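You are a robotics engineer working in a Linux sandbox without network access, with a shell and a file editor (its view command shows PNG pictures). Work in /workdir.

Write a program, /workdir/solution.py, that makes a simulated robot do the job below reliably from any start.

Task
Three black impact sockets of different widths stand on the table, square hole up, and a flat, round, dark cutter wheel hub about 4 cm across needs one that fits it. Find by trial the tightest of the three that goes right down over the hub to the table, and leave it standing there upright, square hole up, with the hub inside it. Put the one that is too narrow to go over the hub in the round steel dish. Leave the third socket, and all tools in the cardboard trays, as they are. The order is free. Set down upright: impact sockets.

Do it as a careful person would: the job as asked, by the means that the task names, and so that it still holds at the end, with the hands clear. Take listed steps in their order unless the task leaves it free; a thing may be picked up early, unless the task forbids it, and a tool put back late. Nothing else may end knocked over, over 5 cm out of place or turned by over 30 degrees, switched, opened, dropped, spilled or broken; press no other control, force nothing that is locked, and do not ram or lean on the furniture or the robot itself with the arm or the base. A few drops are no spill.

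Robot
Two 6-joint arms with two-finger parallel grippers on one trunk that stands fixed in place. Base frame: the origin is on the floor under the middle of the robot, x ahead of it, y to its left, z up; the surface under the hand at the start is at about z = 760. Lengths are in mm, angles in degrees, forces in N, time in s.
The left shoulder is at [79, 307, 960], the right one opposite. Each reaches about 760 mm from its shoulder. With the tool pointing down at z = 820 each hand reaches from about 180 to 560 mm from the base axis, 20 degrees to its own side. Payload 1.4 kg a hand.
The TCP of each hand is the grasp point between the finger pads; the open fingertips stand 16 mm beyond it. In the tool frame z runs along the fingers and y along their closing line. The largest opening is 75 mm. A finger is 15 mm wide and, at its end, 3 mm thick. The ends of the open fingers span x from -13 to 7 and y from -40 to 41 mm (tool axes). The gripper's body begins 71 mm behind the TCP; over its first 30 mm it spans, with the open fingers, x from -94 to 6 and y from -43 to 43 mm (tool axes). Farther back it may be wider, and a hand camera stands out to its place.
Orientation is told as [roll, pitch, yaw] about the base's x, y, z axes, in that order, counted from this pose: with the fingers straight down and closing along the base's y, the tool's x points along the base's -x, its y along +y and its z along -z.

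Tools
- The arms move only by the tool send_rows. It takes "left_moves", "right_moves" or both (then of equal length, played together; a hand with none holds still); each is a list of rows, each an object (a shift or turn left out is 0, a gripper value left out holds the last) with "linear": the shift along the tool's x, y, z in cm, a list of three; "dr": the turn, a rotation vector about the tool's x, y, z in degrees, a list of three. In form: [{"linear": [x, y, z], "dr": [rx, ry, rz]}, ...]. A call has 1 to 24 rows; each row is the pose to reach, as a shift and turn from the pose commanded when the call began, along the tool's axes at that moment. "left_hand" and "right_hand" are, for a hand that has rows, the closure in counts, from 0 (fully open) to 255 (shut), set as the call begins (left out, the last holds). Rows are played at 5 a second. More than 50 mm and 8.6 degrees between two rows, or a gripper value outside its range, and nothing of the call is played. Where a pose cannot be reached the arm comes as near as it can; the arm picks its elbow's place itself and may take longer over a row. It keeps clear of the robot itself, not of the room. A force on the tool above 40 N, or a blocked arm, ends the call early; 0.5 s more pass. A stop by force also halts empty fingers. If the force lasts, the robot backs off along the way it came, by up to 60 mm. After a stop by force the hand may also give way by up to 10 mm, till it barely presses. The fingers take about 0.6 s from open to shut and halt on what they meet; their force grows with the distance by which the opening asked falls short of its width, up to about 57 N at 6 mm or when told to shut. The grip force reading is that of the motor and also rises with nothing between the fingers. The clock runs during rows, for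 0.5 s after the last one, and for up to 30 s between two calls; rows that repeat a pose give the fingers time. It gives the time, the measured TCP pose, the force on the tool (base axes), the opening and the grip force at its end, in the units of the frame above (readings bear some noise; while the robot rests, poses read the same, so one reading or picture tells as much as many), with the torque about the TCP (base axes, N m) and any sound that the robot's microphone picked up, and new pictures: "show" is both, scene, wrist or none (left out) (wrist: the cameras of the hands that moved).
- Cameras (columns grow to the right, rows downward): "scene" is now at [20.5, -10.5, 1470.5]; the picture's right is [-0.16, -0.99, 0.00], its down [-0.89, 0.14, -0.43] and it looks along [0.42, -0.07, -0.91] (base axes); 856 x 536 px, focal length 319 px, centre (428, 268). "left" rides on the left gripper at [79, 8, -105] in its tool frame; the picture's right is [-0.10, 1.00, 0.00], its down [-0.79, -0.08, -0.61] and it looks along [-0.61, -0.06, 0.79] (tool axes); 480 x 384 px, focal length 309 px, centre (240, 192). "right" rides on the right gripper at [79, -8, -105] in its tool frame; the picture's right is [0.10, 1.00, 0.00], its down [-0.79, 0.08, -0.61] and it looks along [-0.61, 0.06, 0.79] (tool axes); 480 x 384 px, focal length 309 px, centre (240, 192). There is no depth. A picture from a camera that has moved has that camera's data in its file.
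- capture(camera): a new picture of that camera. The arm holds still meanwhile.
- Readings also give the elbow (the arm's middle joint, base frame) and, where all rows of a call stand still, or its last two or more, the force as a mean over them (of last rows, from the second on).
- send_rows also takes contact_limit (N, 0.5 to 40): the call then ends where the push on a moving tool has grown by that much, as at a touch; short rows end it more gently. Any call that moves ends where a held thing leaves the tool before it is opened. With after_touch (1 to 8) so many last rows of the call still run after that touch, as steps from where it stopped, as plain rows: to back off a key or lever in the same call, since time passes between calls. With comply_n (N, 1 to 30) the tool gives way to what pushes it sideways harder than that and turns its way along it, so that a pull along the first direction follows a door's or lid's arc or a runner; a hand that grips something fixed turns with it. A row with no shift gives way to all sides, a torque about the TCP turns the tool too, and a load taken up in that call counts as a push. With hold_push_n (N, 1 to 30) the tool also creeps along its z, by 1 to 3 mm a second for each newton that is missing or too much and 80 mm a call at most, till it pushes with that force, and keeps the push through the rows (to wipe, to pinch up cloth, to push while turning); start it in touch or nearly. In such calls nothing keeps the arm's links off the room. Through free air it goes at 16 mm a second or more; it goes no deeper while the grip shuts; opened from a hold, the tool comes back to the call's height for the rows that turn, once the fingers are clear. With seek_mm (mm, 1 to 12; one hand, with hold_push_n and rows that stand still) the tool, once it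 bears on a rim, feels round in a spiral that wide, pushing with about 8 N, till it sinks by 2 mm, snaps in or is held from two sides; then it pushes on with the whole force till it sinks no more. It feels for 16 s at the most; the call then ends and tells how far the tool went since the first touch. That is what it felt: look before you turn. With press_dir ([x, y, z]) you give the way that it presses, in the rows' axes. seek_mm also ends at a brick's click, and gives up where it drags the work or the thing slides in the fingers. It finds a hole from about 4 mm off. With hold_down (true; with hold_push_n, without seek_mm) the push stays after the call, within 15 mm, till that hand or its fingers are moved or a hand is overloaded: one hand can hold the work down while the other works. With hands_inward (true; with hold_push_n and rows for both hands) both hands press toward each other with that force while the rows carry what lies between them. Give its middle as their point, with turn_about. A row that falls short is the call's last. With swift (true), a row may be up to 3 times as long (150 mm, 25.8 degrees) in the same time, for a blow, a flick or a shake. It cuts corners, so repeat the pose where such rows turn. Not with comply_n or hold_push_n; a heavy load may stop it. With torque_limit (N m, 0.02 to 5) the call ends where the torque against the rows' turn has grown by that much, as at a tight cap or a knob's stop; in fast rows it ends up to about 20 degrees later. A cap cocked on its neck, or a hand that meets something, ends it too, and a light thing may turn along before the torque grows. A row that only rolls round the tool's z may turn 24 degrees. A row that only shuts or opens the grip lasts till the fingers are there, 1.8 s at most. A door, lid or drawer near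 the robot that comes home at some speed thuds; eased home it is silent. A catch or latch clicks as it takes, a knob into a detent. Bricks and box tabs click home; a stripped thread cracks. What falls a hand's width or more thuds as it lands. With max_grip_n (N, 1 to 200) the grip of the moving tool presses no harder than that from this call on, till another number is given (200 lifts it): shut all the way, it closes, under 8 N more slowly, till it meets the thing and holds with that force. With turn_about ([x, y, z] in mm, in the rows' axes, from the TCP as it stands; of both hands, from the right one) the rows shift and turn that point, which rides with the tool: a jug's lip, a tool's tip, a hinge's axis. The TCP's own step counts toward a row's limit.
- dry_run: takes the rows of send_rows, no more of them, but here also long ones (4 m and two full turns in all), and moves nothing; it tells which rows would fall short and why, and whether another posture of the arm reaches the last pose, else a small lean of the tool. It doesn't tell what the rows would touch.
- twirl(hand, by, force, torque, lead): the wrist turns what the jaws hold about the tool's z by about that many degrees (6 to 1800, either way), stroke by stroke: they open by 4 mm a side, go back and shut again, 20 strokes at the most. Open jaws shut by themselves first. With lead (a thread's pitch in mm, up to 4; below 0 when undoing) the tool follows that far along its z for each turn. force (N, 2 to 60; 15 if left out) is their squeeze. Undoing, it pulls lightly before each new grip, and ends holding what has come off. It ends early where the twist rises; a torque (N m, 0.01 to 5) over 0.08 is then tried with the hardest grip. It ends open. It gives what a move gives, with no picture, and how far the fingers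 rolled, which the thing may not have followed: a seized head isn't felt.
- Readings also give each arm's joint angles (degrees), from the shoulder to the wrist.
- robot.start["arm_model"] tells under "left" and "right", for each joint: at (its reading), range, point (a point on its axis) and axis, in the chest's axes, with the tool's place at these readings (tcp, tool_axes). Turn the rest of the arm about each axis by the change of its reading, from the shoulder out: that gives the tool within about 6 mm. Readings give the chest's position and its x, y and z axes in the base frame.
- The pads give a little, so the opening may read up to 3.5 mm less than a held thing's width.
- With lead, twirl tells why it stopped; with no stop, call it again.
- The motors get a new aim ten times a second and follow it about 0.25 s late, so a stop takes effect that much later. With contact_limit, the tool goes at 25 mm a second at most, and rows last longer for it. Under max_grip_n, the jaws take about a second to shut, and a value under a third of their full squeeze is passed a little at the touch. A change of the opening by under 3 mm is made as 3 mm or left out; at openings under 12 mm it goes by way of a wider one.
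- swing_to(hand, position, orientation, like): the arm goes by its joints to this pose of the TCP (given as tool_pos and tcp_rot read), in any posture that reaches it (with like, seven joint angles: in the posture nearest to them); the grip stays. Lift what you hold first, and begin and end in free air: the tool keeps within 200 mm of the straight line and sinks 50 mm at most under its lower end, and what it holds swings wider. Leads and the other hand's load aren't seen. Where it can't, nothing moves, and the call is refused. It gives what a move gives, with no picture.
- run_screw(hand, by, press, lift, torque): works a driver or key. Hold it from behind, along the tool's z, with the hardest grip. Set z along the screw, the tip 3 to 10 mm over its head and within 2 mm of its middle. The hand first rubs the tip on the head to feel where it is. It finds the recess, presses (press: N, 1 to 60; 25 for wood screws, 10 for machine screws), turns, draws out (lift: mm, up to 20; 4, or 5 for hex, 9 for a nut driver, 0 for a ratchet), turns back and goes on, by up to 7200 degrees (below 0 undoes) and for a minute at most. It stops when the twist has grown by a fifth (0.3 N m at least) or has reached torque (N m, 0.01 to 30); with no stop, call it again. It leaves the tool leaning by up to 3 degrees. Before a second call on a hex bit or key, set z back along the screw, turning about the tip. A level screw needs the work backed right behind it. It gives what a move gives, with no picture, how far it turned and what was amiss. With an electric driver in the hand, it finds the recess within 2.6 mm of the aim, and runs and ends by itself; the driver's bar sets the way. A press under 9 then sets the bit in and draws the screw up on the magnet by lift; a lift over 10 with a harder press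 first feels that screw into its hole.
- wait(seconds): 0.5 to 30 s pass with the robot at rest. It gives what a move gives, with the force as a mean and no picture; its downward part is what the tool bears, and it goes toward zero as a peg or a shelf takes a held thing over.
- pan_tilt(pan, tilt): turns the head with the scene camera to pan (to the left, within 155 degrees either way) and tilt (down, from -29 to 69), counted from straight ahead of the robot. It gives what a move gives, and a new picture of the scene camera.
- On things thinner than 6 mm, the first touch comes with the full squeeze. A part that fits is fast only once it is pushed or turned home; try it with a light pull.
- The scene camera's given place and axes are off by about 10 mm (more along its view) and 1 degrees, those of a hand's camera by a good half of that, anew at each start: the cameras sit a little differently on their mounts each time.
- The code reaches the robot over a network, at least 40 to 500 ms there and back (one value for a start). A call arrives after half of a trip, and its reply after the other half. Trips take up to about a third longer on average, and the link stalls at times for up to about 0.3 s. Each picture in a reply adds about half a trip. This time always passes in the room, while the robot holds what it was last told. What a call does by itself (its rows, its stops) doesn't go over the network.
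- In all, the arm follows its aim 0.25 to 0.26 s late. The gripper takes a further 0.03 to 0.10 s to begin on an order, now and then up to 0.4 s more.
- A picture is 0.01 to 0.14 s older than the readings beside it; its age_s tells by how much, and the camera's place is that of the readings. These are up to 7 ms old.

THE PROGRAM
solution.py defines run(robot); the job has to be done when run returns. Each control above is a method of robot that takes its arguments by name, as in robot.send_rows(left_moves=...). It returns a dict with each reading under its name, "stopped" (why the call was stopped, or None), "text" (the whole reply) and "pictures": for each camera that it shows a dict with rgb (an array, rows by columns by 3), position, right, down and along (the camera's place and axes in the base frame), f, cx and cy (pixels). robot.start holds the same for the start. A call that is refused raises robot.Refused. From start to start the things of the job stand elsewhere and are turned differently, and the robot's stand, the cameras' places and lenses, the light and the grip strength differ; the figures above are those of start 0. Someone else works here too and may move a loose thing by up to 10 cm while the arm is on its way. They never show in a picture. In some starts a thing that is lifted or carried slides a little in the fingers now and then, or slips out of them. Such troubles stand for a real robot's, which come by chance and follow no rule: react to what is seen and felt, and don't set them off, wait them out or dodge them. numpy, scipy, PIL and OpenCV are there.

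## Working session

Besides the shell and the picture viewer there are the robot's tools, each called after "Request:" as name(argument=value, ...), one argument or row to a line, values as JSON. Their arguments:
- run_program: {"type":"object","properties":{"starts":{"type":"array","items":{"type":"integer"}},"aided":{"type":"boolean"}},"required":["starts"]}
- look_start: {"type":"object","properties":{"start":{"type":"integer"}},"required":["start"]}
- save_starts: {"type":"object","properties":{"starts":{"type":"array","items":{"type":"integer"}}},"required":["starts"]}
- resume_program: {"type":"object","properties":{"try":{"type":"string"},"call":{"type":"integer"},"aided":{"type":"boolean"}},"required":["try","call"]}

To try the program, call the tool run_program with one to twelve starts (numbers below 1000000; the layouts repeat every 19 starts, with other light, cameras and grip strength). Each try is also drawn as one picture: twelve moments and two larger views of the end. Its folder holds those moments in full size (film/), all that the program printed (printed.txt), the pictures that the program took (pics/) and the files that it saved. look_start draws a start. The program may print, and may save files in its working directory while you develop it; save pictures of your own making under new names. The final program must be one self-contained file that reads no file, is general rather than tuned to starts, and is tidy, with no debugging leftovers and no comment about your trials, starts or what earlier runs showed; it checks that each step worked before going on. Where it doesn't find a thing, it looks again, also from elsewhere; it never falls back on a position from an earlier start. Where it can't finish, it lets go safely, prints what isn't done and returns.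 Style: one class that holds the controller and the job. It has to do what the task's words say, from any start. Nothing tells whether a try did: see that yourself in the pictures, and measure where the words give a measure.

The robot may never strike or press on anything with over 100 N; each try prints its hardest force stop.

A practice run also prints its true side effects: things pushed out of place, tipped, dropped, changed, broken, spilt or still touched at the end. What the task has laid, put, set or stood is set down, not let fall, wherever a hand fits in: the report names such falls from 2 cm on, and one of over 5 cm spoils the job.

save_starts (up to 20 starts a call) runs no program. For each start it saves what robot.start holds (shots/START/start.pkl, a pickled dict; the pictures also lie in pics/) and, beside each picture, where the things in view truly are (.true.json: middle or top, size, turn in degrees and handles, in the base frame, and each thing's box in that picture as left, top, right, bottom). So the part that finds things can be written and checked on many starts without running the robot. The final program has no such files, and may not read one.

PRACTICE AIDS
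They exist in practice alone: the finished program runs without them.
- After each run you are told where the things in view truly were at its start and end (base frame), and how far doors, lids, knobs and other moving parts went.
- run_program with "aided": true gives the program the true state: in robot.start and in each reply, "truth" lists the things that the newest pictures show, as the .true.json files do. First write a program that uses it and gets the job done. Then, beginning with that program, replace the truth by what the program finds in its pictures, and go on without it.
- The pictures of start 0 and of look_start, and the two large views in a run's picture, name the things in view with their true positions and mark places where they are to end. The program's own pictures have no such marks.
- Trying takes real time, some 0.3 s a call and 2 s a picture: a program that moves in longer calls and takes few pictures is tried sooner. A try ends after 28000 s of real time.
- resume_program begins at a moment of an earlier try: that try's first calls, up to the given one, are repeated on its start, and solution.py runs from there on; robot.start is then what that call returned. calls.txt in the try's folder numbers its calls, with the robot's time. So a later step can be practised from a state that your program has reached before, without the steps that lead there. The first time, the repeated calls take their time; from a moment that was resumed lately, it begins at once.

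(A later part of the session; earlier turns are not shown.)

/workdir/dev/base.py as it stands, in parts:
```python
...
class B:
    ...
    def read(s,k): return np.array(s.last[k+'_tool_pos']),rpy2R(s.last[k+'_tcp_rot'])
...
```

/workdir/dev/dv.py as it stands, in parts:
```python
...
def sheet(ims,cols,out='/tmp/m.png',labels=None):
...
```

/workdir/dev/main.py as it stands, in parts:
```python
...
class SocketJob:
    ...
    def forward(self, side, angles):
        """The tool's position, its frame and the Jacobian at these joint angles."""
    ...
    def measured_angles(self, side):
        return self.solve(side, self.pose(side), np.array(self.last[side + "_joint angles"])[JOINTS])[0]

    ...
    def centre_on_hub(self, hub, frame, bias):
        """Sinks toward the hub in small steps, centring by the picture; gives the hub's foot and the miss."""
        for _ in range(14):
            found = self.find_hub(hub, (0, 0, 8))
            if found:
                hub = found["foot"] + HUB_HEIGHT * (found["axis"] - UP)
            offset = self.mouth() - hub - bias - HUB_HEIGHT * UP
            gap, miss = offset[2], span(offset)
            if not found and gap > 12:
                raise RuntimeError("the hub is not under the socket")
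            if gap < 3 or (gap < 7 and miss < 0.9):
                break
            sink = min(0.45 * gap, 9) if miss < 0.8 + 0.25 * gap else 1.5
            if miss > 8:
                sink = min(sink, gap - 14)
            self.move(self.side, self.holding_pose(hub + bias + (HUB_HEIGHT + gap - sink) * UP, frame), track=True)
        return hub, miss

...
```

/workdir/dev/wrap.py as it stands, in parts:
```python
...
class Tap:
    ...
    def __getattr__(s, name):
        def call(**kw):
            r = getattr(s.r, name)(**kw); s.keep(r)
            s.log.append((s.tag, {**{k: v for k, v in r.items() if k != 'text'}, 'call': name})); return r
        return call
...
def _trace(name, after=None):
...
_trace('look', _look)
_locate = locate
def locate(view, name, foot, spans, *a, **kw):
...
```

Request:
run_program(
  starts=[0,4],
  aided=true,
)

```text
start 0: the program ran to its end; ended at 336 s after 342 calls; force stops 0; side effects: socket large is still touched; picture: runs/009_start0/film.png
truly, at the start (base frame, mm): large impact socket middle [490.0, 70.0, 788.0], turned -90.0 degrees; cutter wheel hub middle [450.0, -50.0, 767.0], turned -90.0 degrees; loose impact socket middle [510.0, -150.0, 788.0], turned -90.0 degrees; dish top [460.0, -300.0, 774.0], turned -90.0 degrees; giant impact socket middle [450.0, 220.0, 802.0], turned -90.0 degrees; steel parts dish middle [460.0, -300.0, 781.0], turned -90.0 degrees; coin middle [580.0, -240.0, 761.0], turned -90.0 degrees; lot ticket middle [630.0, -330.0, 760.0], turned -90.0 degrees; steel bench block middle [620.0, 250.0, 771.0], turned -90.0 degrees; flat screwdriver middle [695.0, 590.0, 776.0], turned 0.0 degrees; chrome socket middle [700.0, 390.0, 780.0], turned -90.0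 degrees
truly, at the end (base frame, mm): large impact socket middle [453.0, -49.0, 843.0], turned -105.0 degrees; cutter wheel hub middle [451.0, -50.0, 767.0], turned -91.0 degrees; loose impact socket middle [460.0, -298.0, 802.0], turned -118.0 degrees; dish top [460.0, -300.0, 774.0], turned -90.0 degrees; giant impact socket middle [450.0, 220.0, 802.0], turned -90.0 degrees; coin middle [580.0, -240.0, 761.0], turned -90.0 degrees; steel parts dish middle [460.0, -300.0, 781.0], turned -90.0 degrees; microfibre cloth middle [712.0, -82.0, 763.0], its own corners [[598.0, 36.0, 763.0], [593.0, -189.0, 763.0], [819.0, -195.0, 763.0], [824.0, 29.0, 764.0]], 100% lying open; wire brush middle [700.0, 120.0, 780.0], turned 0.0 degrees; steel flat bar middle [400.0, -620.0, 764.0], turned -90.0 degrees; lot ticket middle [630.0, -330.0, 760.0], turned -90.0 degrees; steel bench block middle [620.0, 250.0, 771.0], turned -90.0 degrees; machinist riser block middle [730.0, 250.0, 771.0], turned -90.0 degrees; rubber stamp middle [810.0, -280.0, 799.0], turned -90.0 degrees; vice jaw middle [325.0, -810.0, 830.0], slid to 0.0 (shut 0.0, open 80.0); oily rag middle [619.0, -583.0, 761.0], its own corners [[501.0, -463.0, 761.0], [500.0, -701.0, 761.0], [733.0, -706.0, 761.0], [740.0, -466.0, 761.0]], 100% lying open
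truly, parts that move: vice jaw slides from 0 (shut) to 80 (open) mm: 0 at the start, 0 to 0 on the way, 0 at the end; pliers handle turns from 0 (shut) to 32 (open) degrees: 1.2 at the start, 1.2 to 1.2 on the way, 1.2 at the end; cash box key turns from 0 (shut) to 90 (open) degrees: 0 at the start, 0 to 0 on the way, 0 at the end
Starting over: the hub is not under the socket
Starting over: the hub is not under the socket
Starting over: the hub is not under the socket
Starting over: the hub is not under the socket
Starting over: the hub is not under the socket
Not done.

start 4: the program ran to its end; ended at 127 s after 143 calls; force stops 0; side effects: none; picture: runs/009_start4/film.png
truly, at the start (base frame, mm): large impact socket middle [540.0, 120.0, 788.0], turned -90.0 degrees; cutter wheel hub middle [500.0, 0.0, 767.0], turned -90.0 degrees; loose impact socket middle [560.0, -100.0, 788.0], turned -90.0 degrees; dish top [510.0, -250.0, 774.0], turned -90.0 degrees; giant impact socket middle [500.0, 270.0, 802.0], turned -90.0 degrees; steel parts dish middle [510.0, -250.0, 781.0], turned -90.0 degrees; coin middle [630.0, -190.0, 761.0], turned -90.0 degrees; lot ticket middle [680.0, -280.0, 760.0], turned -90.0 degrees; steel flat bar middle [450.0, -570.0, 764.0], turned -90.0 degrees
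truly, at the end (base frame, mm): large impact socket middle [500.0, 2.0, 788.0], turned -104.0 degrees; loose impact socket middle [508.0, -249.0, 802.0], turned -96.0 degrees; dish top [510.0, -250.0, 774.0], turned -90.0 degrees; giant impact socket middle [500.0, 270.0, 802.0], turned -90.0 degrees; steel flat bar middle [450.0, -570.0, 764.0], turned -90.0 degrees; steel parts dish middle [510.0, -250.0, 781.0], turned -90.0 degrees; vice jaw middle [375.0, -760.0, 830.0], slid to 0.0 (shut 0.0, open 80.0); vice screw bar middle [301.0, -760.0, 806.0], turned to 0.0 degrees (shut 0.0, open 200.0)
truly, parts that move: vice jaw slides from 0 (shut) to 80 (open) mm: 0 at the start, 0 to 0 on the way, 0 at the end; vice screw bar turns from 0 (shut) to 200 (open) degrees: 0 at the start, 0 to 0 on the way, 0 at the end; pliers handle turns from 0 (shut) to 32 (open) degrees: 1.2 at the start, 1.2 to 1.2 on the way, 1.2 at the end; cash box key turns from 0 (shut) to 90 (open) degrees: 0 at the start, 0 to 0 on the way, 0 at the end
Done: the narrowest socket is in the dish, the next stands over the hub.
```

```bash
cd /workdir; cat runs/009_start4/notes.txt; echo; head -70 runs/009_start0/notes.txt
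```

```text
  3   5.5 survey {'dish': [-11.0, -3.0, 0.0], 'wide': [-7.0, -5.0, 0.0], 'middle': [-10.0, -5.0, 0.0], 'narrow': [-11.0, -4.0, 0.0], 'hub': [-10.0, -5.0, 0.0]}
  3   5.5 plan right pitch 42 [12, 34, 6]
  5  10.8   locate narrow d [15.3 -1.8 -3.9] ax [0.4 0.1] sup 1.00 n 120 true [ 560.0 -100.0  760.0]
  7  13.1   locate narrow d [-1.8  1.8  1.4] ax [0.9 0.3] sup 0.99 n 119 true [ 560.0 -100.0  760.0]
  9  14.7   locate narrow d [-0.0  3.0  0.8] ax [-0.1 -0.4] sup 0.99 n 119 true [ 560.0 -100.0  760.0]
 11  16.2   locate narrow d [-0.2  1.4  0.1] ax [0.0 0.1] sup 0.84 n 101 true [ 560.0 -100.0  760.0]
 13  17.5   locate narrow d [-0.5  1.0 -0.1] ax [-0.1  0.1] sup 0.83 n 100 true [ 560.0 -100.0  760.0]
 15  19.7   inhand [ 0.5 -0.3 -1.0] tilt [ 1.8 -0.4] true [ 560.0 -101.0  760.0] 0 mouth [563.2 -98.8 758.7]
 18  22.4 picked eye [  4.0  -5.4 -16.8] bend [ 0.1 -0.8 -0.1] bias [14.0  5.6 -0.5] w 47.9
 22  24.9   inhand [ 0.7 -0.0 -2.2] tilt [-0.9  0.3] true [ 560.0 -103.0  789.0] 1 mouth [563.9 -99.7 790.5]
 26  27.5   inhand [ 0.8  0.1 -2.4] tilt [-1.1  0.3] true [532.0 -56.0 789.0] 1 mouth [535.5 -52.1 790.4]
 26  27.5   hub rel [ 30.6 -55.6  13.7] true [ 32.0 -56.0  15.0] sup 0.96 n 115 sd 0.36 ax [ 0.1 -0.1]
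 30  30.2   inhand [ 0.1 -0.3 -0.3] tilt [1.8 0.6] true [501.0  -3.0 794.0] 0 mouth [504.7   1.8 795.1]
 30  30.2   hub rel [ 2.4 -1.7 18.7] true [ 1.0 -3.0 20.0] sup 1.00 n 71 sd 0.44 ax [-0.1 -0.6]
 32  31.3   inhand [-0.2 -0.1 -0.4] tilt [1.0 0.6] true [501.0  -1.0 789.0] 1 mouth [504.3   3.5 789.7]
 32  31.3   hub rel [ 2.3 -0.4 13.7] true [ 1.0 -1.0 15.0] sup 1.00 n 79 sd 0.42 ax [ 0.2 -0.6]
 34  32.4   inhand [-0.2 -0.2 -0.7] tilt [0.8 0.4] true [496.0  -2.0 779.0] 2 mouth [499.5   2.8 780.1]
 34  32.4   hub rel [-2.6 -0.9  3.8] true [-4.0 -2.0  5.0] sup 0.88 n 49 sd 0.64 ax [ 0.2 -1.0]
 36  33.4   inhand [-0.2 -0.3 -0.5] tilt [ 0.1 -0.1] true [498.0  -1.0 780.0] 3 mouth [501.5   4.4 780.7]
 36  33.4   hub rel [-0.3  0.7  4.6] true [-2.0 -1.0  6.0] sup 0.86 n 51 sd 0.61 ax [ 0.2 -0.9]
 42  38.5 sunk [ 3.9  2.9 12.5]
 44  40.2 unload (0.3,) mouth [506.0   7.9 773.3] origin z 759.5
 51  45.3 trial False true [502.0   2.0 798.0] 2 hub [501.0   1.0 760.0]
 54  47.0   inhand [-0.5  0.0 -0.2] tilt [-0.7  0.5] true [502.0   3.0 819.0] 1 mouth [508.5   6.0 821.1]
 66  56.4   inhand [-0.2  0.2 -1.8] tilt [1.1 0.8] true [ 509.0 -248.0  824.0] 1 mouth [ 513.1 -246.8  822.9]
 76  64.7 sunk [-0.2 -0.1 -0.0]
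 79  67.2 unload () mouth [ 511.3 -247.0  771.4] origin z 759.5
 85  75.9 survey {'dish': [-11.0, -4.0, 0.0], 'wide': [-7.0, -5.0, 0.0], 'middle': [-10.0, -5.0, 0.0], 'narrow': [-11.0, -3.0, -0.0], 'hub': [-11.0, -5.0, 0.0]}
 85  75.9 plan left pitch 48 [-21, -35]
 87  81.1   locate middle d [13.1 -0.6 -5.8] ax [ 0.3 -1.5] sup 1.00 n 120 true [540.0 120.0 760.0]
 89  83.3   locate middle d [1.9 4.7 1.9] ax [ 0.4 -1.9] sup 1.00 n 120 true [540.0 120.0 760.0]
 91  84.9   locate middle d [0.1 1.7 0.4] ax [-0.1 -0.2] sup 0.86 n 103 true [540.0 120.0 760.0]
 93  86.4   locate middle d [-0.3  2.2  0.1] ax [0.1 0.0] sup 0.97 n 117 true [540.0 120.0 760.0]
 95  87.6   locate middle d [ 0.6  0.8 -0.1] ax [-0.2  0.2] sup 0.97 n 116 true [540.0 120.0 760.0]
 97  89.9   inhand [-1.8 -0.0 -1.7] tilt [-0.4  0.5] true [540.0 119.0 760.0] 0 mouth [546.0 120.1 758.0]
101  93.3 picked eye [-4.7  0.0  1.5] bend [ 1.2 -1.0 -1.3] bias [15.9  5.9 -2.2] w 57.7
106  96.7   inhand [-1.8 -0.1 -1.8] tilt [ 0.2 -0.2] true [538.0 121.0 789.0] 2 mouth [545.1 120.4 789.9]
110  99.3   inhand [-1.8 -0.1 -1.9] tilt [-0.7  0.3] true [519.0  61.0 795.0] 1 mouth [525.6  59.7 795.7]
110  99.3   hub rel [22.3 58.5 20.2] true [18.0 60.0 21.0] sup 1.00 n 120 sd 0.38 ax [ 0.1 -0.1]
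114 102.1   inhand [-1.9 -0.1 -1.7] tilt [-0.7  0.7] true [498.0   4.0 808.0] 0 mouth [504.9   0.6 809.0]
114 102.1   hub rel [-0.9  2.2 33.2] true [-3.0  3.0 34.0] sup 1.00 n 63 sd 0.47 ax [ 0.4 -0.1]
116 103.2   inhand [-1.8 -0.1 -2.0] tilt [0.1 0.2] true [499.0   3.0 798.0] 1 mouth [505.1  -0.2 799.3]
116 103.2   hub rel [-0.6  1.9 23.5] true [-2.0  2.0 24.0] sup 0.98 n 45 sd 0.44 ax [0.1 0.3]
118 104.2   inhand [-1.8 -0.0 -1.9] tilt [ 0.4 -0.1] true [499.0   2.0 788.0] 2 mouth [505.1  -1.5 789.7]
118 104.2   hub rel [-0.6  0.7 14.3] true [-2.0  1.0 14.0] sup 0.98 n 53 sd 0.43 ax [ 0.5 -0.2]
120 105.2   inhand [-1.9 -0.1 -1.7] tilt [0.2 0.0] true [500.0   0.0 784.0] 1 mouth [506.4  -3.0 785.6]
120 105.2   hub rel [ 0.3 -0.7 10.7] true [-1.0 -1.0 10.0] sup 1.00 n 65 sd 0.50 ax [ 1.0 -0.1]
122 106.3   inhand [-1.8 -0.1 -1.9] tilt [-1.2  0.2] true [504.0  -2.0 783.0] 1 mouth [510.6  -5.2 784.4]
122 106.3   hub rel [ 4.0 -3.3  9.6] true [ 3.0 -3.0  9.0] sup 0.98 n 52 sd 0.54 ax [ 0.7 -0.4]
124 107.3   inhand [-1.8 -0.0 -1.9] tilt [0.0 0.0] true [500.0  -2.0 780.0] 1 mouth [506.9  -3.1 781.8]
124 107.3   hub rel [-1.0 -2.0  7.3] true [-1.0 -3.0  6.0] sup 1.00 n 58 sd 0.65 ax [ 1.1 -0.8]
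126 108.3   inhand [-1.8 -0.0 -1.8] tilt [0.1 0.1] true [499.0  -2.0 780.0] 1 mouth [507.0  -2.5 780.9]
126 108.3   hub rel [-1.1 -2.0  6.8] true [-2.0 -3.0  6.0] sup 0.98 n 56 sd 0.66 ax [ 0.8 -0.8]
128 109.4   inhand [-1.8 -0.0 -2.0] tilt [-0.2 -0.1] true [499.0   0.0 776.0] 1 mouth [507.1  -0.4 777.5]
128 109.4   hub rel [-0.8 -0.4  2.9] true [-2.0 -1.0  2.0] sup 0.94 n 48 sd 1.69 ax [ 0.5 -0.2]
131 112.1 sunk [-0.7  0.3  1.5]
134 114.7 unload (0.3,) mouth [506.6   1.0 760.4] origin z 757.8
135 114.7 trial True true [500.0   1.0 761.0] 1 hub [500.0   2.0 760.0]
137 116.5 unload () mouth [505.6   1.2 759.3] origin z 757.8
143 126.6 survey {'dish': [-11.0, -4.0, 0.0], 'wide': [-7.0, -5.0, 0.0], 'middle': [-10.0, -5.0, 0.0], 'narrow': [-11.0, -3.0, -0.0], 'hub': [-10.0, -6.0, 0.0]}

  3   5.3 survey {'dish': [-28.0, 2.0, 0.0], 'wide': [-17.0, 3.0, 0.0], 'middle': [-22.0, 1.0, 0.0], 'narrow': [-25.0, 1.0, 0.0], 'hub': [-24.0, 2.0, 0.0]}
  3   5.3 plan right pitch 42 [20, 35, 0]
  5  10.9   locate narrow d [27.7  9.8  0.2] ax [-0.3  0.4] sup 1.00 n 120 true [ 510.0 -150.0  760.0]
  7  13.4   locate narrow d [ 0.8 -4.4  0.7] ax [-0.1  0.4] sup 0.99 n 119 true [ 510.0 -150.0  760.0]
  9  15.1   locate narrow d [ 0.1 -3.4 -0.1] ax [0.1 0.1] sup 0.98 n 118 true [ 510.0 -150.0  760.0]
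 11  16.7   locate narrow d [ 1.2 -3.3 -0.2] ax [ 0.1 -0.1] sup 0.77 n 92 true [ 510.0 -150.0  760.0]
 13  18.1   locate narrow d [-0.1 -0.6  0.2] ax [0.0 0.2] sup 0.84 n 101 true [ 510.0 -150.0  760.0]
 15  20.4   inhand [ 4.4 -0.7 -4.1] tilt [ 0.3 -0.9] true [ 509.0 -152.0  760.0] 1 mouth [ 514.0 -151.5  761.2]
 18  23.2 picked eye [ 2.2 -2.5  5.0] bend [-0.3 -0.1  0.3] bias [29.6 -1.2  1.0] w 44.3
 23  26.6   inhand [ 4.1 -0.7 -3.9] tilt [0.7 0.0] true [ 509.0 -153.0  791.0] 1 mouth [ 514.4 -151.5  794.3]
 27  29.5   inhand [ 4.1 -0.7 -4.0] tilt [0.2 0.3] true [ 484.0 -103.0  793.0] 1 mouth [ 489.3 -100.1  796.2]
 27  29.5   hub rel [ 37.1 -50.0  18.6] true [ 34.0 -53.0  19.0] sup 0.93 n 95 sd 0.28 ax [-0.2 -0.0]
 31  32.5   inhand [ 4.1 -0.7 -3.6] tilt [-0.8 -0.2] true [450.0 -53.0 797.0] 0 mouth [456.1 -48.1 800.5]
 31  32.5   hub rel [ 1.5 -2.1 22.4] true [ 0.0 -3.0 23.0] sup 0.98 n 62 sd 0.37 ax [-0.4 -0.4]
 33  33.6   inhand [ 4.1 -0.7 -3.6] tilt [-1.2 -0.6] true [451.0 -52.0 798.0] 0 mouth [457.0 -46.6 800.2]
 33  33.6   hub rel [ 2.8 -1.0 23.0] true [ 1.0 -2.0 24.0] sup 1.00 n 61 sd 0.35 ax [-0.1  0.0]
 35  35.0   inhand [ 3.9 -0.8 -3.7] tilt [1.1 0.5] true [447.0 -51.0 789.0] 1 mouth [451.7 -46.5 791.2]
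 35  35.0   hub rel [-2.3 -1.0 14.7] true [-3.0 -1.0 15.0] sup 1.00 n 76 sd 0.35 ax [ 0.1 -0.4]
 37  36.2   inhand [ 3.4 -0.7 -3.0] tilt [1.9 1.3] true [452.0 -48.0 786.0] 0 mouth [456.5 -43.4 788.5]
 37  36.2   hub rel [ 2.4  2.6 12.0] true [ 2.0  2.0 12.0] sup 1.00 n 79 sd 0.31 ax [ 0.3 -0.2]
 39  37.3   inhand [ 4.0 -0.8 -3.9] tilt [-0.9 -1.0] true [446.0 -52.0 774.0] 2 mouth [451.4 -46.6 777.7]
 39  37.3   hub rel [-3.0 -1.1  0.6] true [-4.0 -2.0  0.0] sup 0.65 n 34 sd 0.71 ax [ 0.0 -0.3]
 42  40.2 sunk [ 4.2  3.0 12.7]
 44  41.9 unload (0.3,) mouth [458.4 -43.1 774.9] origin z 761.0
 50  46.5 trial False true [454.0 -47.0 800.0] 1 hub [451.0 -50.0 760.0]
 53  48.3   inhand [ 3.9 -0.6 -3.4] tilt [-0.1  0.7] true [453.0 -47.0 819.0] 2 mouth [459.3 -42.1 822.0]
 65  58.3   inhand [ 4.0 -0.5 -3.8] tilt [0.6 0.4] true [ 458.0 -296.0  822.0] 1 mouth [ 462.9 -297.8  824.0]
 76  68.0 sunk [ 3.2 -0.1  1.2]
 79  70.6 unload () mouth [ 464.4 -300.2  774.5] origin z 761.0
 85  79.4 survey {'dish': [-27.0, 2.0, 0.0], 'wide': [-17.0, 3.0, 0.0], 'middle': [-22.0, 1.0, 0.0], 'narrow': [-27.0, 2.0, -0.0], 'hub': [-24.0, 2.0, 0.0]}
 85  79.4 plan left pitch 48 [-29, -43]
 87  84.8   locate middle d [29.5 -6.6  5.0] ax [-1.2 -0.0] sup 0.99 n 119 true [490.0  70.0 760.0]
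 89  87.3   locate middle d [-1.6  0.6  0.7] ax [-1.1  0.1] sup 1.00 n 120 true [490.0  70.0 760.0]
 91  89.0   locate middle d [-1.5 -1.2  0.4] ax [-0.2  0.1] sup 0.97 n 117 true [490.0  70.0 760.0]
 93  90.6   locate middle d [-1.7 -0.8 -0.4] ax [ 0.4 -0.2] sup 0.93 n 111 true [490.0  70.0 760.0]
 95  91.9   locate middle d [ 0.6 -0.7  0.8] ax [-0.2  0.4] sup 0.93 n 111 true [490.0  70.0 760.0]
 97  94.2   inhand [-0.8 -0.1 -2.4] tilt [-0.6 -0.3] true [491.0  70.0 760.0] 1 mouth [492.1  62.6 765.5]
101  97.9 picked eye [-11.1   4.9  10.8] bend [ 0.3  1.2 -0.3] bias [23.5 -8.4  5.1] w 56.2
106 101.3   inhand [-0.9 -0.1 -2.4] tilt [ 0.2 -0.1] true [490.0  68.0 790.0] 2 mouth [493.0  61.5 799.0]
110 104.2   inhand [-0.9 -0.1 -2.4] tilt [-1.2  0.9] true [471.0   6.0 802.0] 0 mouth [474.1  -1.3 810.4]
110 104.2   hub rel [19.6 54.2 27.2] true [20.0 56.0 28.0] sup 1.00 n 83 sd 0.38 ax [-0.0 -0.0]
114 107.2   inhand [-0.9 -0.1 -2.3] tilt [-1.3  1.1] true [455.0 -48.0 814.0] 1 mouth [457.7 -56.7 823.4]
114 107.2   hub none, true [ 4.0  2.0 40.0]
114 107.2 EXC /try_on_hub/centre_on_hub RuntimeError('the hub is not under the socket')
114 107.2 EXC /try_on_hub RuntimeError('the hub is not under the socket')
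115 107.2   inhand [-1.0 -0.1 -2.2] tilt [-1.3  1.1] true [456.0 -48.0 813.0] 0 mouth [457.7 -56.7 823.4]
131 121.6 sunk [ 1.5 -1.0  2.1]
135 125.1 unload () mouth [491.5  62.0 764.7] origin z 765.1
140 135.5 survey {'dish': [-27.0, 2.0, 0.0], 'wide': [-17.0, 3.0, 0.0], 'middle': [-22.0, 2.0, 0.0], 'narrow': [-27.0, 2.0, -0.0], 'hub': [-24.0, 2.0, 0.0]}
140 135.5 plan left pitch 48 [-30, -43]
142 140.9   locate middle d [26.5 -6.2  2.5] ax [-0.2 -0.1] sup 0.99 n 119 true [490.0  67.0 760.0]
144 143.2   locate middle d [-1.3  0.1  1.6] ax [0.2 0.1] sup 1.00 n 120 true [490.0  67.0 760.0]
146 144.9   locate middle d [-0.7 -0.6  0.3] ax [-0.2 -0.0] sup 0.97 n 117 true [490.0  67.0 760.0]
148 146.5   locate middle d [-1.6 -1.9  0.4] ax [ 0.2 -0.2] sup 0.92 n 110 true [490.0  67.0 760.0]
150 147.9   locate middle d [-0.1 -0.7  0.1] ax [-0.5  0.4] sup 0.88 n 106 true [490.0  67.0 760.0]
152 150.1   inhand [ 1.8 -0.1 -3.6] tilt [-0.9  0.6] true [490.0  68.0 760.0] 0 mouth [491.0  59.9 765.3]
156 153.8 picked eye [-11.1   4.9  10.8] bend [ 0.2  1.2 -0.3] bias [23.0 -9.1  5.0] w 56.0
161 157.3   inhand [ 1.7 -0.0 -3.4] tilt [0.3 0.0] true [489.0  67.0 790.0] 2 mouth [492.3  60.6 798.8]
165 160.2   inhand [ 1.7 -0.1 -3.4] tilt [-1.0  0.7] true [471.0   7.0 803.0] 0 mouth [474.2  -1.3 811.2]
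165 160.2   hub rel [20.3 54.5 27.8] true [20.0 57.0 29.0] sup 1.00 n 75 sd 0.40 ax [-0.0 -0.5]
169 163.2   inhand [ 1.7 -0.0 -3.2] tilt [-0.8  1.1] true [454.0 -48.0 815.0] 0 mouth [456.1 -57.0 824.0]
169 163.2   hub none, true [ 3.0  2.0 41.0]
169 163.2 EXC /try_on_hub/centre_on_hub RuntimeError('the hub is not under the socket')
169 163.2 EXC /try_on_hub RuntimeError('the hub is not under the socket')
170 163.2   inhand [ 1.7 -0.0 -3.2] tilt [-0.7  1.1] true [454.0 -48.0 815.0] 0 mouth [456.1 -57.0 824.0]
186 177.6 sunk [ 2.0 -0.7  2.1]
190 181.1 unload () mouth [491.3  59.5 764.5] origin z 765.0
195 190.7 survey {'dish': [-27.0, 2.0, 0.0], 'wide': [-17.0, 3.0, 0.0], 'middle': [-22.0, 2.0, 0.0], 'narrow': [-27.0, 2.0, -0.0], 'hub': [-24.0, 2.0, 0.0]}
195 190.7 plan left pitch 48 [-30, -43]
197 196.0   locate middle d [27.5 -6.6  4.2] ax [-0.1 -0.1] sup 1.00 n 120 true [489.0  64.0 760.0]
```

View /workdir/runs/009_start4/film.png

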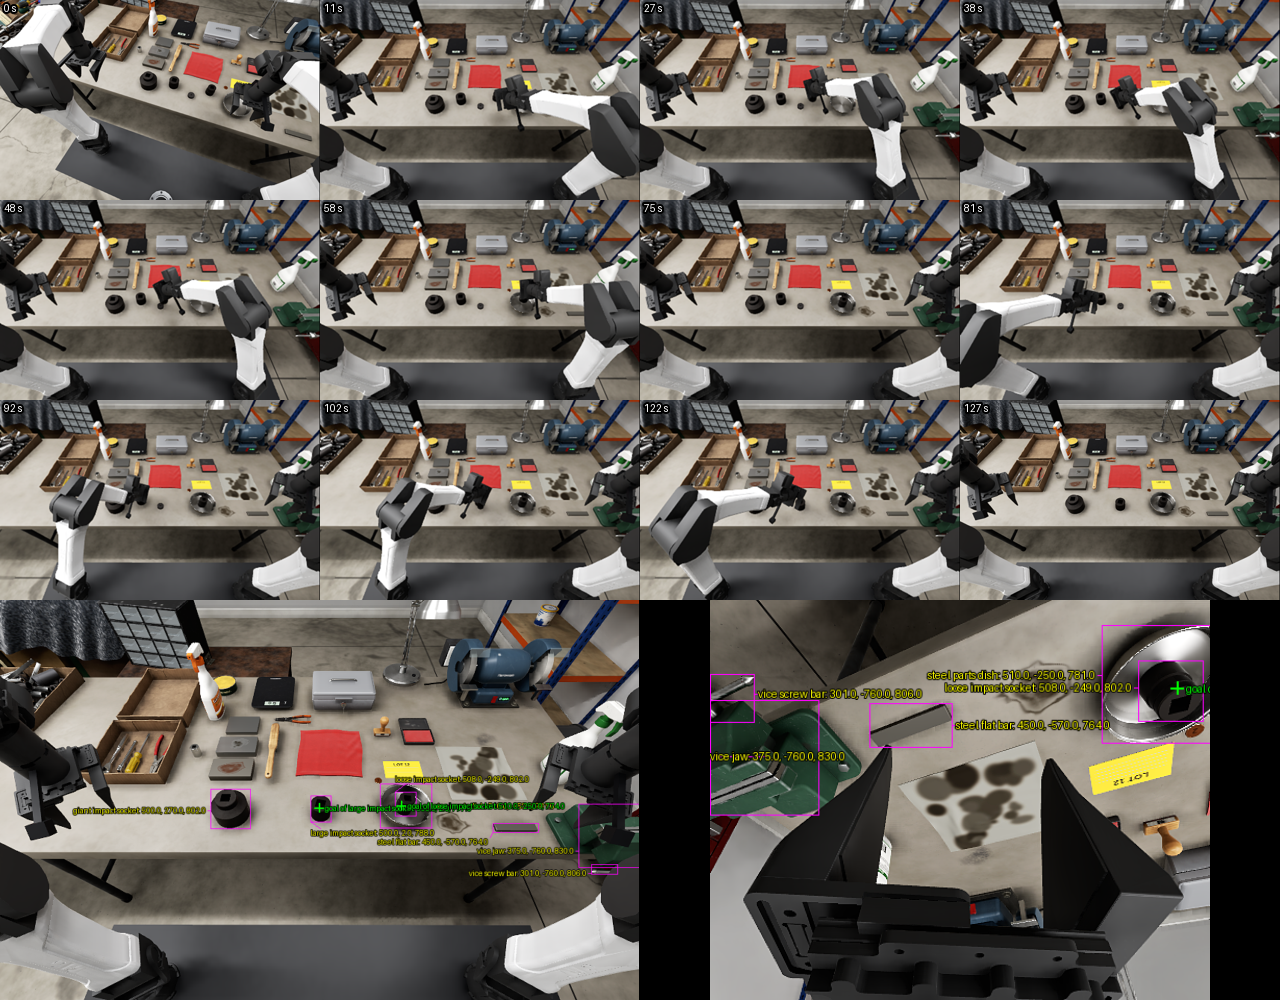

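```bash
cd /workdir && cat > dev/show.py <<'E'
# usage: show.py run cols scale idx... ; shows logged pictures by log index
import sys; sys.path.insert(0,'/workdir/dev')
from dv import *
run=glob.glob('/workdir/runs/'+sys.argv[1])[0]; L=pickle.load(open(run+'/log.pkl','rb')); cols=int(sys.argv[2]); k=float(sys.argv[3])
ims=[];lab=[]
idx=[]
for a in sys.argv[4:]:
    if '-' in a: x,y=map(int,a.split('-')); idx+=[i for i in range(x,min(y+1,len(L))) if L[i][1].get('pictures')]
    else: idx.append(int(a))
for i in idx:
    for c,p in L[i][1]['pictures'].items():
        a=(255*(np.array(p['rgb'])/255.)**.6).astype('uint8'); ims.append(cv2.resize(a,None,fx=k,fy=k,interpolation=cv2.INTER_AREA if k<1 else cv2.INTER_CUBIC)); lab.append('%d %s'%(i,L[i][0][-30:]))
sheet(ims,cols,labels=lab)
E
python3 dev/show.py 009_start0 4 0.75 87 95 106 110 114 39 45 80
```

```text
(no output)
```

View /tmp/m.png

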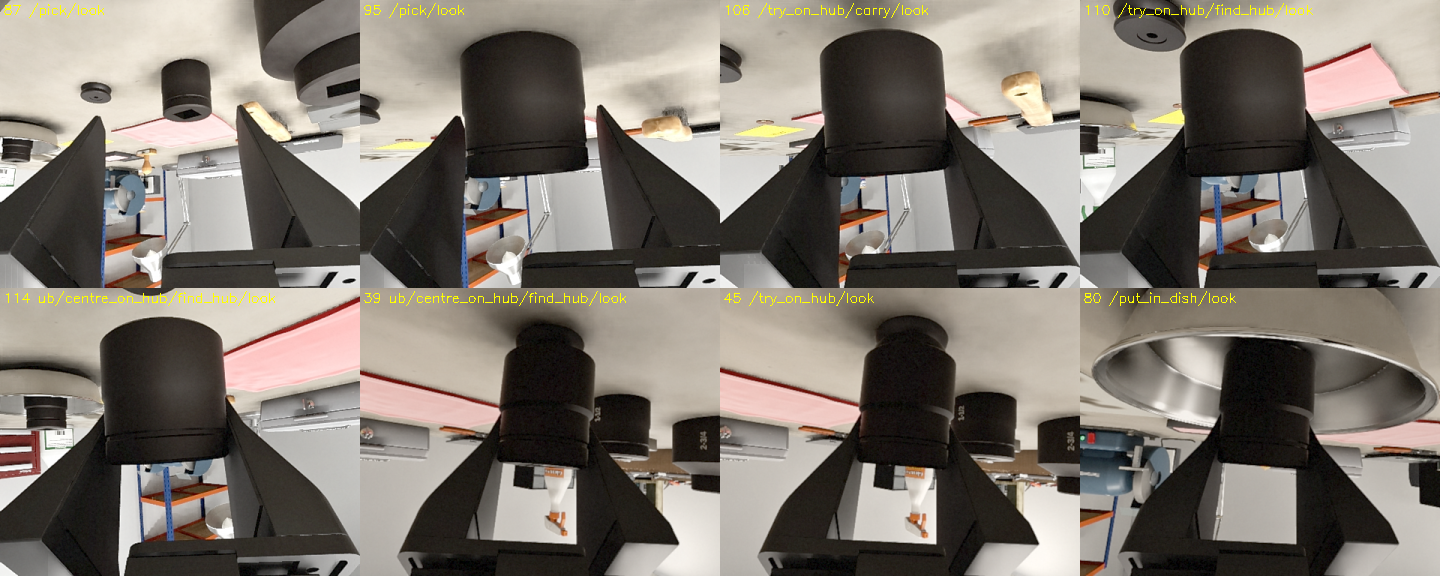

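```bash
cd /workdir && python3 - <<'E'
s=open('dev/main.py').read()
s=s.replace('''            if not found and gap > 12:''','''            if not found and 12 < gap < 24:''')
open('dev/main.py','w').write(s)
w=open('dev/wrap.py').read()
w=w.replace("'call': name}))","'call': name, 'kw': kw}))")
w=w.replace("_locate = locate","""def _move(j, r, side, *a, **kw):
    j.robot.log[-1][1]['arm'] = {k: np.copy(j.arms[side][k]) for k in ('goal', 'load')}; j.robot.log[-1][1]['meas'] = j.measured_angles(side)
_trace('move', _move)
def _swing(j, r, side, angles):
    m = j.measured_angles(side); j.robot.log[-1][1].update(aim=np.copy(angles), meas=m, side=side, lever=-j.forward(side, m)[2][2] / 1000, J=j.forward(side, m)[2])
_trace('swing', _swing)
_locate = locate""")
open('dev/wrap.py','w').write(w)
E
cat dev/main.py dev/wrap.py > solution.py
```

```text
(no output)
```

Request:
run_program(
  starts=[0,2,8,9,6,11],
  aided=true,
)

```text
start 0: the program ran to its end; ended at 347 s after 361 calls; force stops 0; side effects: socket large is still touched; picture: runs/010_start0/film.png
truly, at the start (base frame, mm): large impact socket middle [490.0, 70.0, 788.0], turned -90.0 degrees; cutter wheel hub middle [450.0, -50.0, 767.0], turned -90.0 degrees; loose impact socket middle [510.0, -150.0, 788.0], turned -90.0 degrees; dish top [460.0, -300.0, 774.0], turned -90.0 degrees; giant impact socket middle [450.0, 220.0, 802.0], turned -90.0 degrees; steel parts dish middle [460.0, -300.0, 781.0], turned -90.0 degrees; coin middle [580.0, -240.0, 761.0], turned -90.0 degrees; lot ticket middle [630.0, -330.0, 760.0], turned -90.0 degrees; steel bench block middle [620.0, 250.0, 771.0], turned -90.0 degrees; flat screwdriver middle [695.0, 590.0, 776.0], turned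 0.0 degrees; chrome socket middle [700.0, 390.0, 780.0], turned -90.0 degrees
truly, at the end (base frame, mm): large impact socket middle [452.0, -49.0, 825.0], turned -104.0 degrees; cutter wheel hub middle [450.0, -50.0, 767.0], turned -90.0 degrees; loose impact socket middle [460.0, -297.0, 802.0], turned -110.0 degrees; dish top [460.0, -300.0, 774.0], turned -90.0 degrees; giant impact socket middle [450.0, 220.0, 802.0], turned -90.0 degrees; coin middle [580.0, -240.0, 761.0], turned -90.0 degrees; steel parts dish middle [460.0, -300.0, 781.0], turned -90.0 degrees; microfibre cloth middle [712.0, -82.0, 763.0], its own corners [[598.0, 36.0, 763.0], [593.0, -189.0, 763.0], [819.0, -195.0, 763.0], [824.0, 29.0, 764.0]], 100% lying open; wire brush middle [700.0, 120.0, 780.0], turned 0.0 degrees; lot ticket middle [630.0, -330.0, 760.0], turned -90.0 degrees; steel flat bar middle [400.0, -620.0, 764.0], turned -90.0 degrees; steel bench block middle [620.0, 250.0, 771.0], turned -90.0 degrees; machinist riser block middle [730.0, 250.0, 771.0], turned -90.0 degrees; rubber stamp middle [810.0, -280.0, 799.0], turned -90.0 degrees; vice jaw middle [325.0, -810.0, 830.0], slid to 0.0 (shut 0.0, open 80.0); oily rag middle [619.0, -583.0, 761.0], its own corners [[501.0, -463.0, 761.0], [500.0, -701.0, 761.0], [733.0, -706.0, 761.0], [740.0, -466.0, 761.0]], 100% lying open
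truly, parts that move: vice jaw slides from 0 (shut) to 80 (open) mm: 0 at the start, 0 to 0 on the way, 0 at the end; pliers handle turns from 0 (shut) to 32 (open) degrees: 1.2 at the start, 1.2 to 1.2 on the way, 1.2 at the end; cash box key turns from 0 (shut) to 90 (open) degrees: 0 at the start, 0 to 0 on the way, 0 at the end
Starting over: the hub is not under the socket
Starting over: the hub is not under the socket
Starting over: the hub is not under the socket
Starting over: the hub is not under the socket
Starting over: the hub is not under the socket
Not done.

start 2: the program ran to its end; ended at 146 s after 188 calls; force stops 0; side effects: none; picture: runs/010_start2/film.png
truly, at the start (base frame, mm): large impact socket middle [690.0, 170.0, 788.0], turned -90.0 degrees; cutter wheel hub middle [650.0, 50.0, 767.0], turned -90.0 degrees; loose impact socket middle [710.0, -50.0, 788.0], turned -90.0 degrees; dish top [660.0, -200.0, 774.0], turned -90.0 degrees; giant impact socket middle [650.0, 320.0, 802.0], turned -90.0 degrees; steel parts dish middle [660.0, -200.0, 781.0], turned -90.0 degrees
truly, at the end (base frame, mm): large impact socket middle [642.0, 51.0, 788.0], turned -102.0 degrees; loose impact socket middle [638.0, -208.0, 802.0], turned -102.0 degrees; giant impact socket middle [650.0, 320.0, 802.0], turned -90.0 degrees; vice screw bar middle [451.0, -710.0, 806.0], turned to 0.0 degrees (shut 0.0, open 200.0); vice jaw middle [525.0, -710.0, 830.0], slid to 0.0 (shut 0.0, open 80.0); steel flat bar middle [600.0, -520.0, 764.0], turned -90.0 degrees
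truly, parts that move: vice jaw slides from 0 (shut) to 80 (open) mm: 0 at the start, 0 to 0 on the way, 0 at the end; vice screw bar turns from 0 (shut) to 200 (open) degrees: 0 at the start, 0 to 0 on the way, 0 at the end; pliers handle turns from 0 (shut) to 32 (open) degrees: 1.2 at the start, 1.2 to 1.2 on the way, 1.2 at the end; cash box key turns from 0 (shut) to 90 (open) degrees: 0 at the start, 0 to 0 on the way, 0 at the end
Done: the narrowest socket is in the dish, the next stands over the hub.

start 8: the program ran to its end; ended at 107 s after 70 calls; force stops 0; side effects: none; picture: runs/010_start8/film.png
truly, at the start (base frame, mm): large impact socket middle [690.0, 70.0, 788.0], turned -90.0 degrees; cutter wheel hub middle [650.0, -50.0, 767.0], turned -90.0 degrees; loose impact socket middle [710.0, -150.0, 788.0], turned -90.0 degrees; dish top [660.0, -300.0, 774.0], turned -90.0 degrees; giant impact socket middle [650.0, 220.0, 802.0], turned -90.0 degrees; steel parts dish middle [660.0, -300.0, 781.0], turned -90.0 degrees
truly, at the end (base frame, mm): large impact socket middle [690.0, 70.0, 788.0], turned -90.0 degrees; cutter wheel hub middle [650.0, -50.0, 767.0], turned -90.0 degrees; loose impact socket middle [710.0, -150.0, 788.0], turned -90.0 degrees; dish top [660.0, -300.0, 774.0], turned -90.0 degrees; giant impact socket middle [650.0, 220.0, 802.0], turned -90.0 degrees; coin middle [780.0, -240.0, 761.0], turned -90.0 degrees; steel parts dish middle [660.0, -300.0, 781.0], turned -90.0 degrees; microfibre cloth middle [912.0, -82.0, 763.0], its own corners [[798.0, 36.0, 763.0], [793.0, -189.0, 763.0], [1019.0, -195.0, 763.0], [1024.0, 29.0, 764.0]], 100% lying open; lot ticket middle [830.0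, -330.0, 760.0], turned -90.0 degrees; rubber stamp middle [1010.0, -280.0, 799.0], turned -90.0 degrees; wire brush middle [900.0, 120.0, 780.0], turned 0.0 degrees; ink pad middle [1020.0, -410.0, 768.0], turned -90.0 degrees; pliers handle middle [1079.0, 51.0, 764.0], turned to 1.2 degrees (shut 0.0, open 32.0); steel bench block middle [820.0, 250.0, 771.0], turned -90.0 degrees; small snap ring pliers middle [1096.0, 61.0, 764.0], turned -90.0 degrees; machinist riser block middle [930.0, 250.0, 771.0], turned -90.0 degrees
truly, parts that move: pliers handle turns from 0 (shut) to 32 (open) degrees: 1.2 at the start, 1.2 to 1.2 on the way, 1.2 at the end; cash box key turns from 0 (shut) to 90 (open) degrees: 0 at the start, 0 to 0 on the way, 0 at the end; vice screw bar turns from 0 (shut) to 200 (open) degrees: 0 at the start, 0 to 0 on the way, 0 at the end
Starting over: the narrow socket has moved
Starting over: the narrow socket has moved
Starting over: the narrow socket has moved
Starting over: the narrow socket has moved
Starting over: the narrow socket has moved
Starting over: the narrow socket has moved
Not done.

start 9: the program ran to its end; ended at 208 s after 176 calls; force stops 0; side effects: none; picture: runs/010_start9/film.png
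truly, at the start (base frame, mm): large impact socket middle [490.0, 270.0, 788.0], turned -90.0 degrees; cutter wheel hub middle [450.0, 150.0, 767.0], turned -90.0 degrees; loose impact socket middle [510.0, 50.0, 788.0], turned -90.0 degrees; dish top [460.0, -100.0, 774.0], turned -90.0 degrees; giant impact socket middle [450.0, 420.0, 802.0], turned -90.0 degrees; steel parts dish middle [460.0, -100.0, 781.0], turned -90.0 degrees; coin middle [580.0, -40.0, 761.0], turned -90.0 degrees; lot ticket middle [630.0, -130.0, 760.0], turned -90.0 degrees; steel flat bar middle [400.0, -420.0, 764.0], turned -90.0 degrees
truly, at the end (base frame, mm): large impact socket middle [442.0, 304.0, 788.0], turned -96.0 degrees; cutter wheel hub middle [439.0, 155.0, 767.0], turned -90.0 degrees; loose impact socket middle [465.0, -101.0, 802.0], turned -105.0 degrees; dish top [460.0, -100.0, 774.0], turned -90.0 degrees; giant impact socket middle [450.0, 420.0, 802.0], turned -90.0 degrees; steel bench block middle [620.0, 450.0, 771.0], turned -90.0 degrees; wire brush middle [700.0, 320.0, 780.0], turned 0.0 degrees; vice jaw middle [325.0, -610.0, 830.0], slid to 0.0 (shut 0.0, open 80.0); steel flat bar middle [400.0, -420.0, 764.0], turned -90.0 degrees; vice screw bar middle [251.0, -610.0, 806.0], turned to 0.0 degrees (shut 0.0, open 200.0); machinist riser block middle [730.0, 450.0, 771.0], turned -90.0 degrees; microfibre cloth middle [712.0, 118.0, 763.0], its own corners [[598.0, 236.0, 763.0], [593.0, 11.0, 763.0], [819.0, 5.0, 763.0], [824.0, 229.0, 764.0]], 100% lying open; oil sprayer trigger middle [573.0, -630.0, 985.0], turned to -0.0 degrees (shut 0.0, open 20.0); coin middle [580.0, -40.0, 761.0], turned -90.0 degrees; chrome socket middle [700.0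, 590.0, 780.0], turned -90.0 degrees; oil sprayer middle [610.0, -630.0, 895.0], turned 0.0 degrees
truly, parts that move: oil sprayer trigger turns from 0 (shut) to 20 (open) degrees: -0 at the start, -0 to -0 on the way, -0 at the end; vice jaw slides from 0 (shut) to 80 (open) mm: 0 at the start, 0 to 0 on the way, 0 at the end; vice screw bar turns from 0 (shut) to 200 (open) degrees: 0 at the start, 0 to 0 on the way, 0 at the end
Starting over: the middle socket has moved
Starting over: the hand does not settle round the middle socket
Starting over: the hand does not settle round the middle socket
Starting over: the hand does not settle round the middle socket
Starting over: the hand does not settle round the middle socket
Not done.

start 6: the program ran to its end; ended at 364 s after 273 calls; force stops 0; side effects: none; picture: runs/010_start6/film.png
truly, at the start (base frame, mm): large impact socket middle [590.0, 270.0, 788.0], turned -90.0 degrees; cutter wheel hub middle [550.0, 150.0, 767.0], turned -90.0 degrees; loose impact socket middle [610.0, 50.0, 788.0], turned -90.0 degrees; dish top [560.0, -100.0, 774.0], turned -90.0 degrees; giant impact socket middle [550.0, 420.0, 802.0], turned -90.0 degrees; steel parts dish middle [560.0, -100.0, 781.0], turned -90.0 degrees
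truly, at the end (base frame, mm): large impact socket middle [533.0, 155.0, 788.0], turned -103.0 degrees; loose impact socket middle [563.0, -98.0, 802.0], turned -97.0 degrees; dish top [560.0, -100.0, 774.0], turned -90.0 degrees; giant impact socket middle [550.0, 420.0, 802.0], turned -90.0 degrees; steel parts dish middle [560.0, -100.0, 781.0], turned -90.0 degrees; coin middle [680.0, -40.0, 761.0], turned -90.0 degrees; vice screw bar middle [351.0, -610.0, 806.0], turned to 0.0 degrees (shut 0.0, open 200.0); vice jaw middle [425.0, -610.0, 830.0], slid to 0.0 (shut 0.0, open 80.0); microfibre cloth middle [812.0, 118.0, 763.0], its own corners [[698.0, 236.0, 763.0], [693.0, 11.0, 763.0], [919.0, 5.0, 763.0], [924.0, 229.0, 764.0]], 100% lying open; steel flat bar middle [500.0, -420.0, 764.0], turned -90.0 degrees; steel bench block middle [720.0, 450.0, 771.0], turned -90.0 degrees; wire brush middle [800.0, 320.0, 780.0], turned 0.0 degrees; lot ticket middle [730.0, -130.0, 760.0], turned -90.0 degrees; oil sprayer trigger middle [673.0, -630.0, 985.0], turned to -0.0 degrees (shut 0.0, open 20.0); machinist riser block middle [830.0, 450.0, 771.0], turned -90.0 degrees
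truly, parts that move: vice screw bar turns from 0 (shut) to 200 (open) degrees: 0 at the start, 0 to 0 on the way, 0 at the end; oil sprayer trigger turns from 0 (shut) to 20 (open) degrees: -0 at the start, -0 to -0 on the way, -0 at the end; vice jaw slides from 0 (shut) to 80 (open) mm: 0 at the start, 0 to 0 on the way, 0 at the end; pliers handle turns from 0 (shut) to 32 (open) degrees: 1.2 at the start, 1.2 to 1.2 on the way, 1.2 at the end
Starting over: the narrow socket has moved
Starting over: the socket left the fingers
Starting over: the socket left the fingers
Starting over: the socket left the fingers
Not done.

start 11: the program ran to its end; ended at 175 s after 151 calls; force stops 0; side effects: none; picture: runs/010_start11/film.png
truly, at the start (base frame, mm): large impact socket middle [540.0, 70.0, 788.0], turned -90.0 degrees; cutter wheel hub middle [500.0, -50.0, 767.0], turned -90.0 degrees; loose impact socket middle [560.0, -150.0, 788.0], turned -90.0 degrees; dish top [510.0, -300.0, 774.0], turned -90.0 degrees; giant impact socket middle [500.0, 220.0, 802.0], turned -90.0 degrees; steel parts dish middle [510.0, -300.0, 781.0], turned -90.0 degrees; coin middle [630.0, -240.0, 761.0], turned -90.0 degrees; lot ticket middle [680.0, -330.0, 760.0], turned -90.0 degrees
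truly, at the end (base frame, mm): large impact socket middle [502.0, -53.0, 788.0], turned -103.0 degrees; loose impact socket middle [511.0, -298.0, 802.0], turned -105.0 degrees; dish top [510.0, -300.0, 774.0], turned -90.0 degrees; giant impact socket middle [500.0, 220.0, 802.0], turned -90.0 degrees; steel flat bar middle [450.0, -620.0, 764.0], turned -90.0 degrees; steel parts dish middle [510.0, -300.0, 781.0], turned -90.0 degrees; vice jaw middle [375.0, -810.0, 830.0], slid to 0.0 (shut 0.0, open 80.0); vice screw bar middle [301.0, -810.0, 806.0], turned to 0.0 degrees (shut 0.0, open 200.0)
truly, parts that move: vice jaw slides from 0 (shut) to 80 (open) mm: 0 at the start, 0 to 0 on the way, 0 at the end; pliers handle turns from 0 (shut) to 32 (open) degrees: 1.2 at the start, 1.2 to 1.2 on the way, 1.2 at the end; cash box key turns from 0 (shut) to 90 (open) degrees: 0 at the start, 0 to 0 on the way, 0 at the end; vice screw bar turns from 0 (shut) to 200 (open) degrees: 0 at the start, 0 to 0 on the way, 0 at the end
Done: the narrowest socket is in the dish, the next stands over the hub.
```

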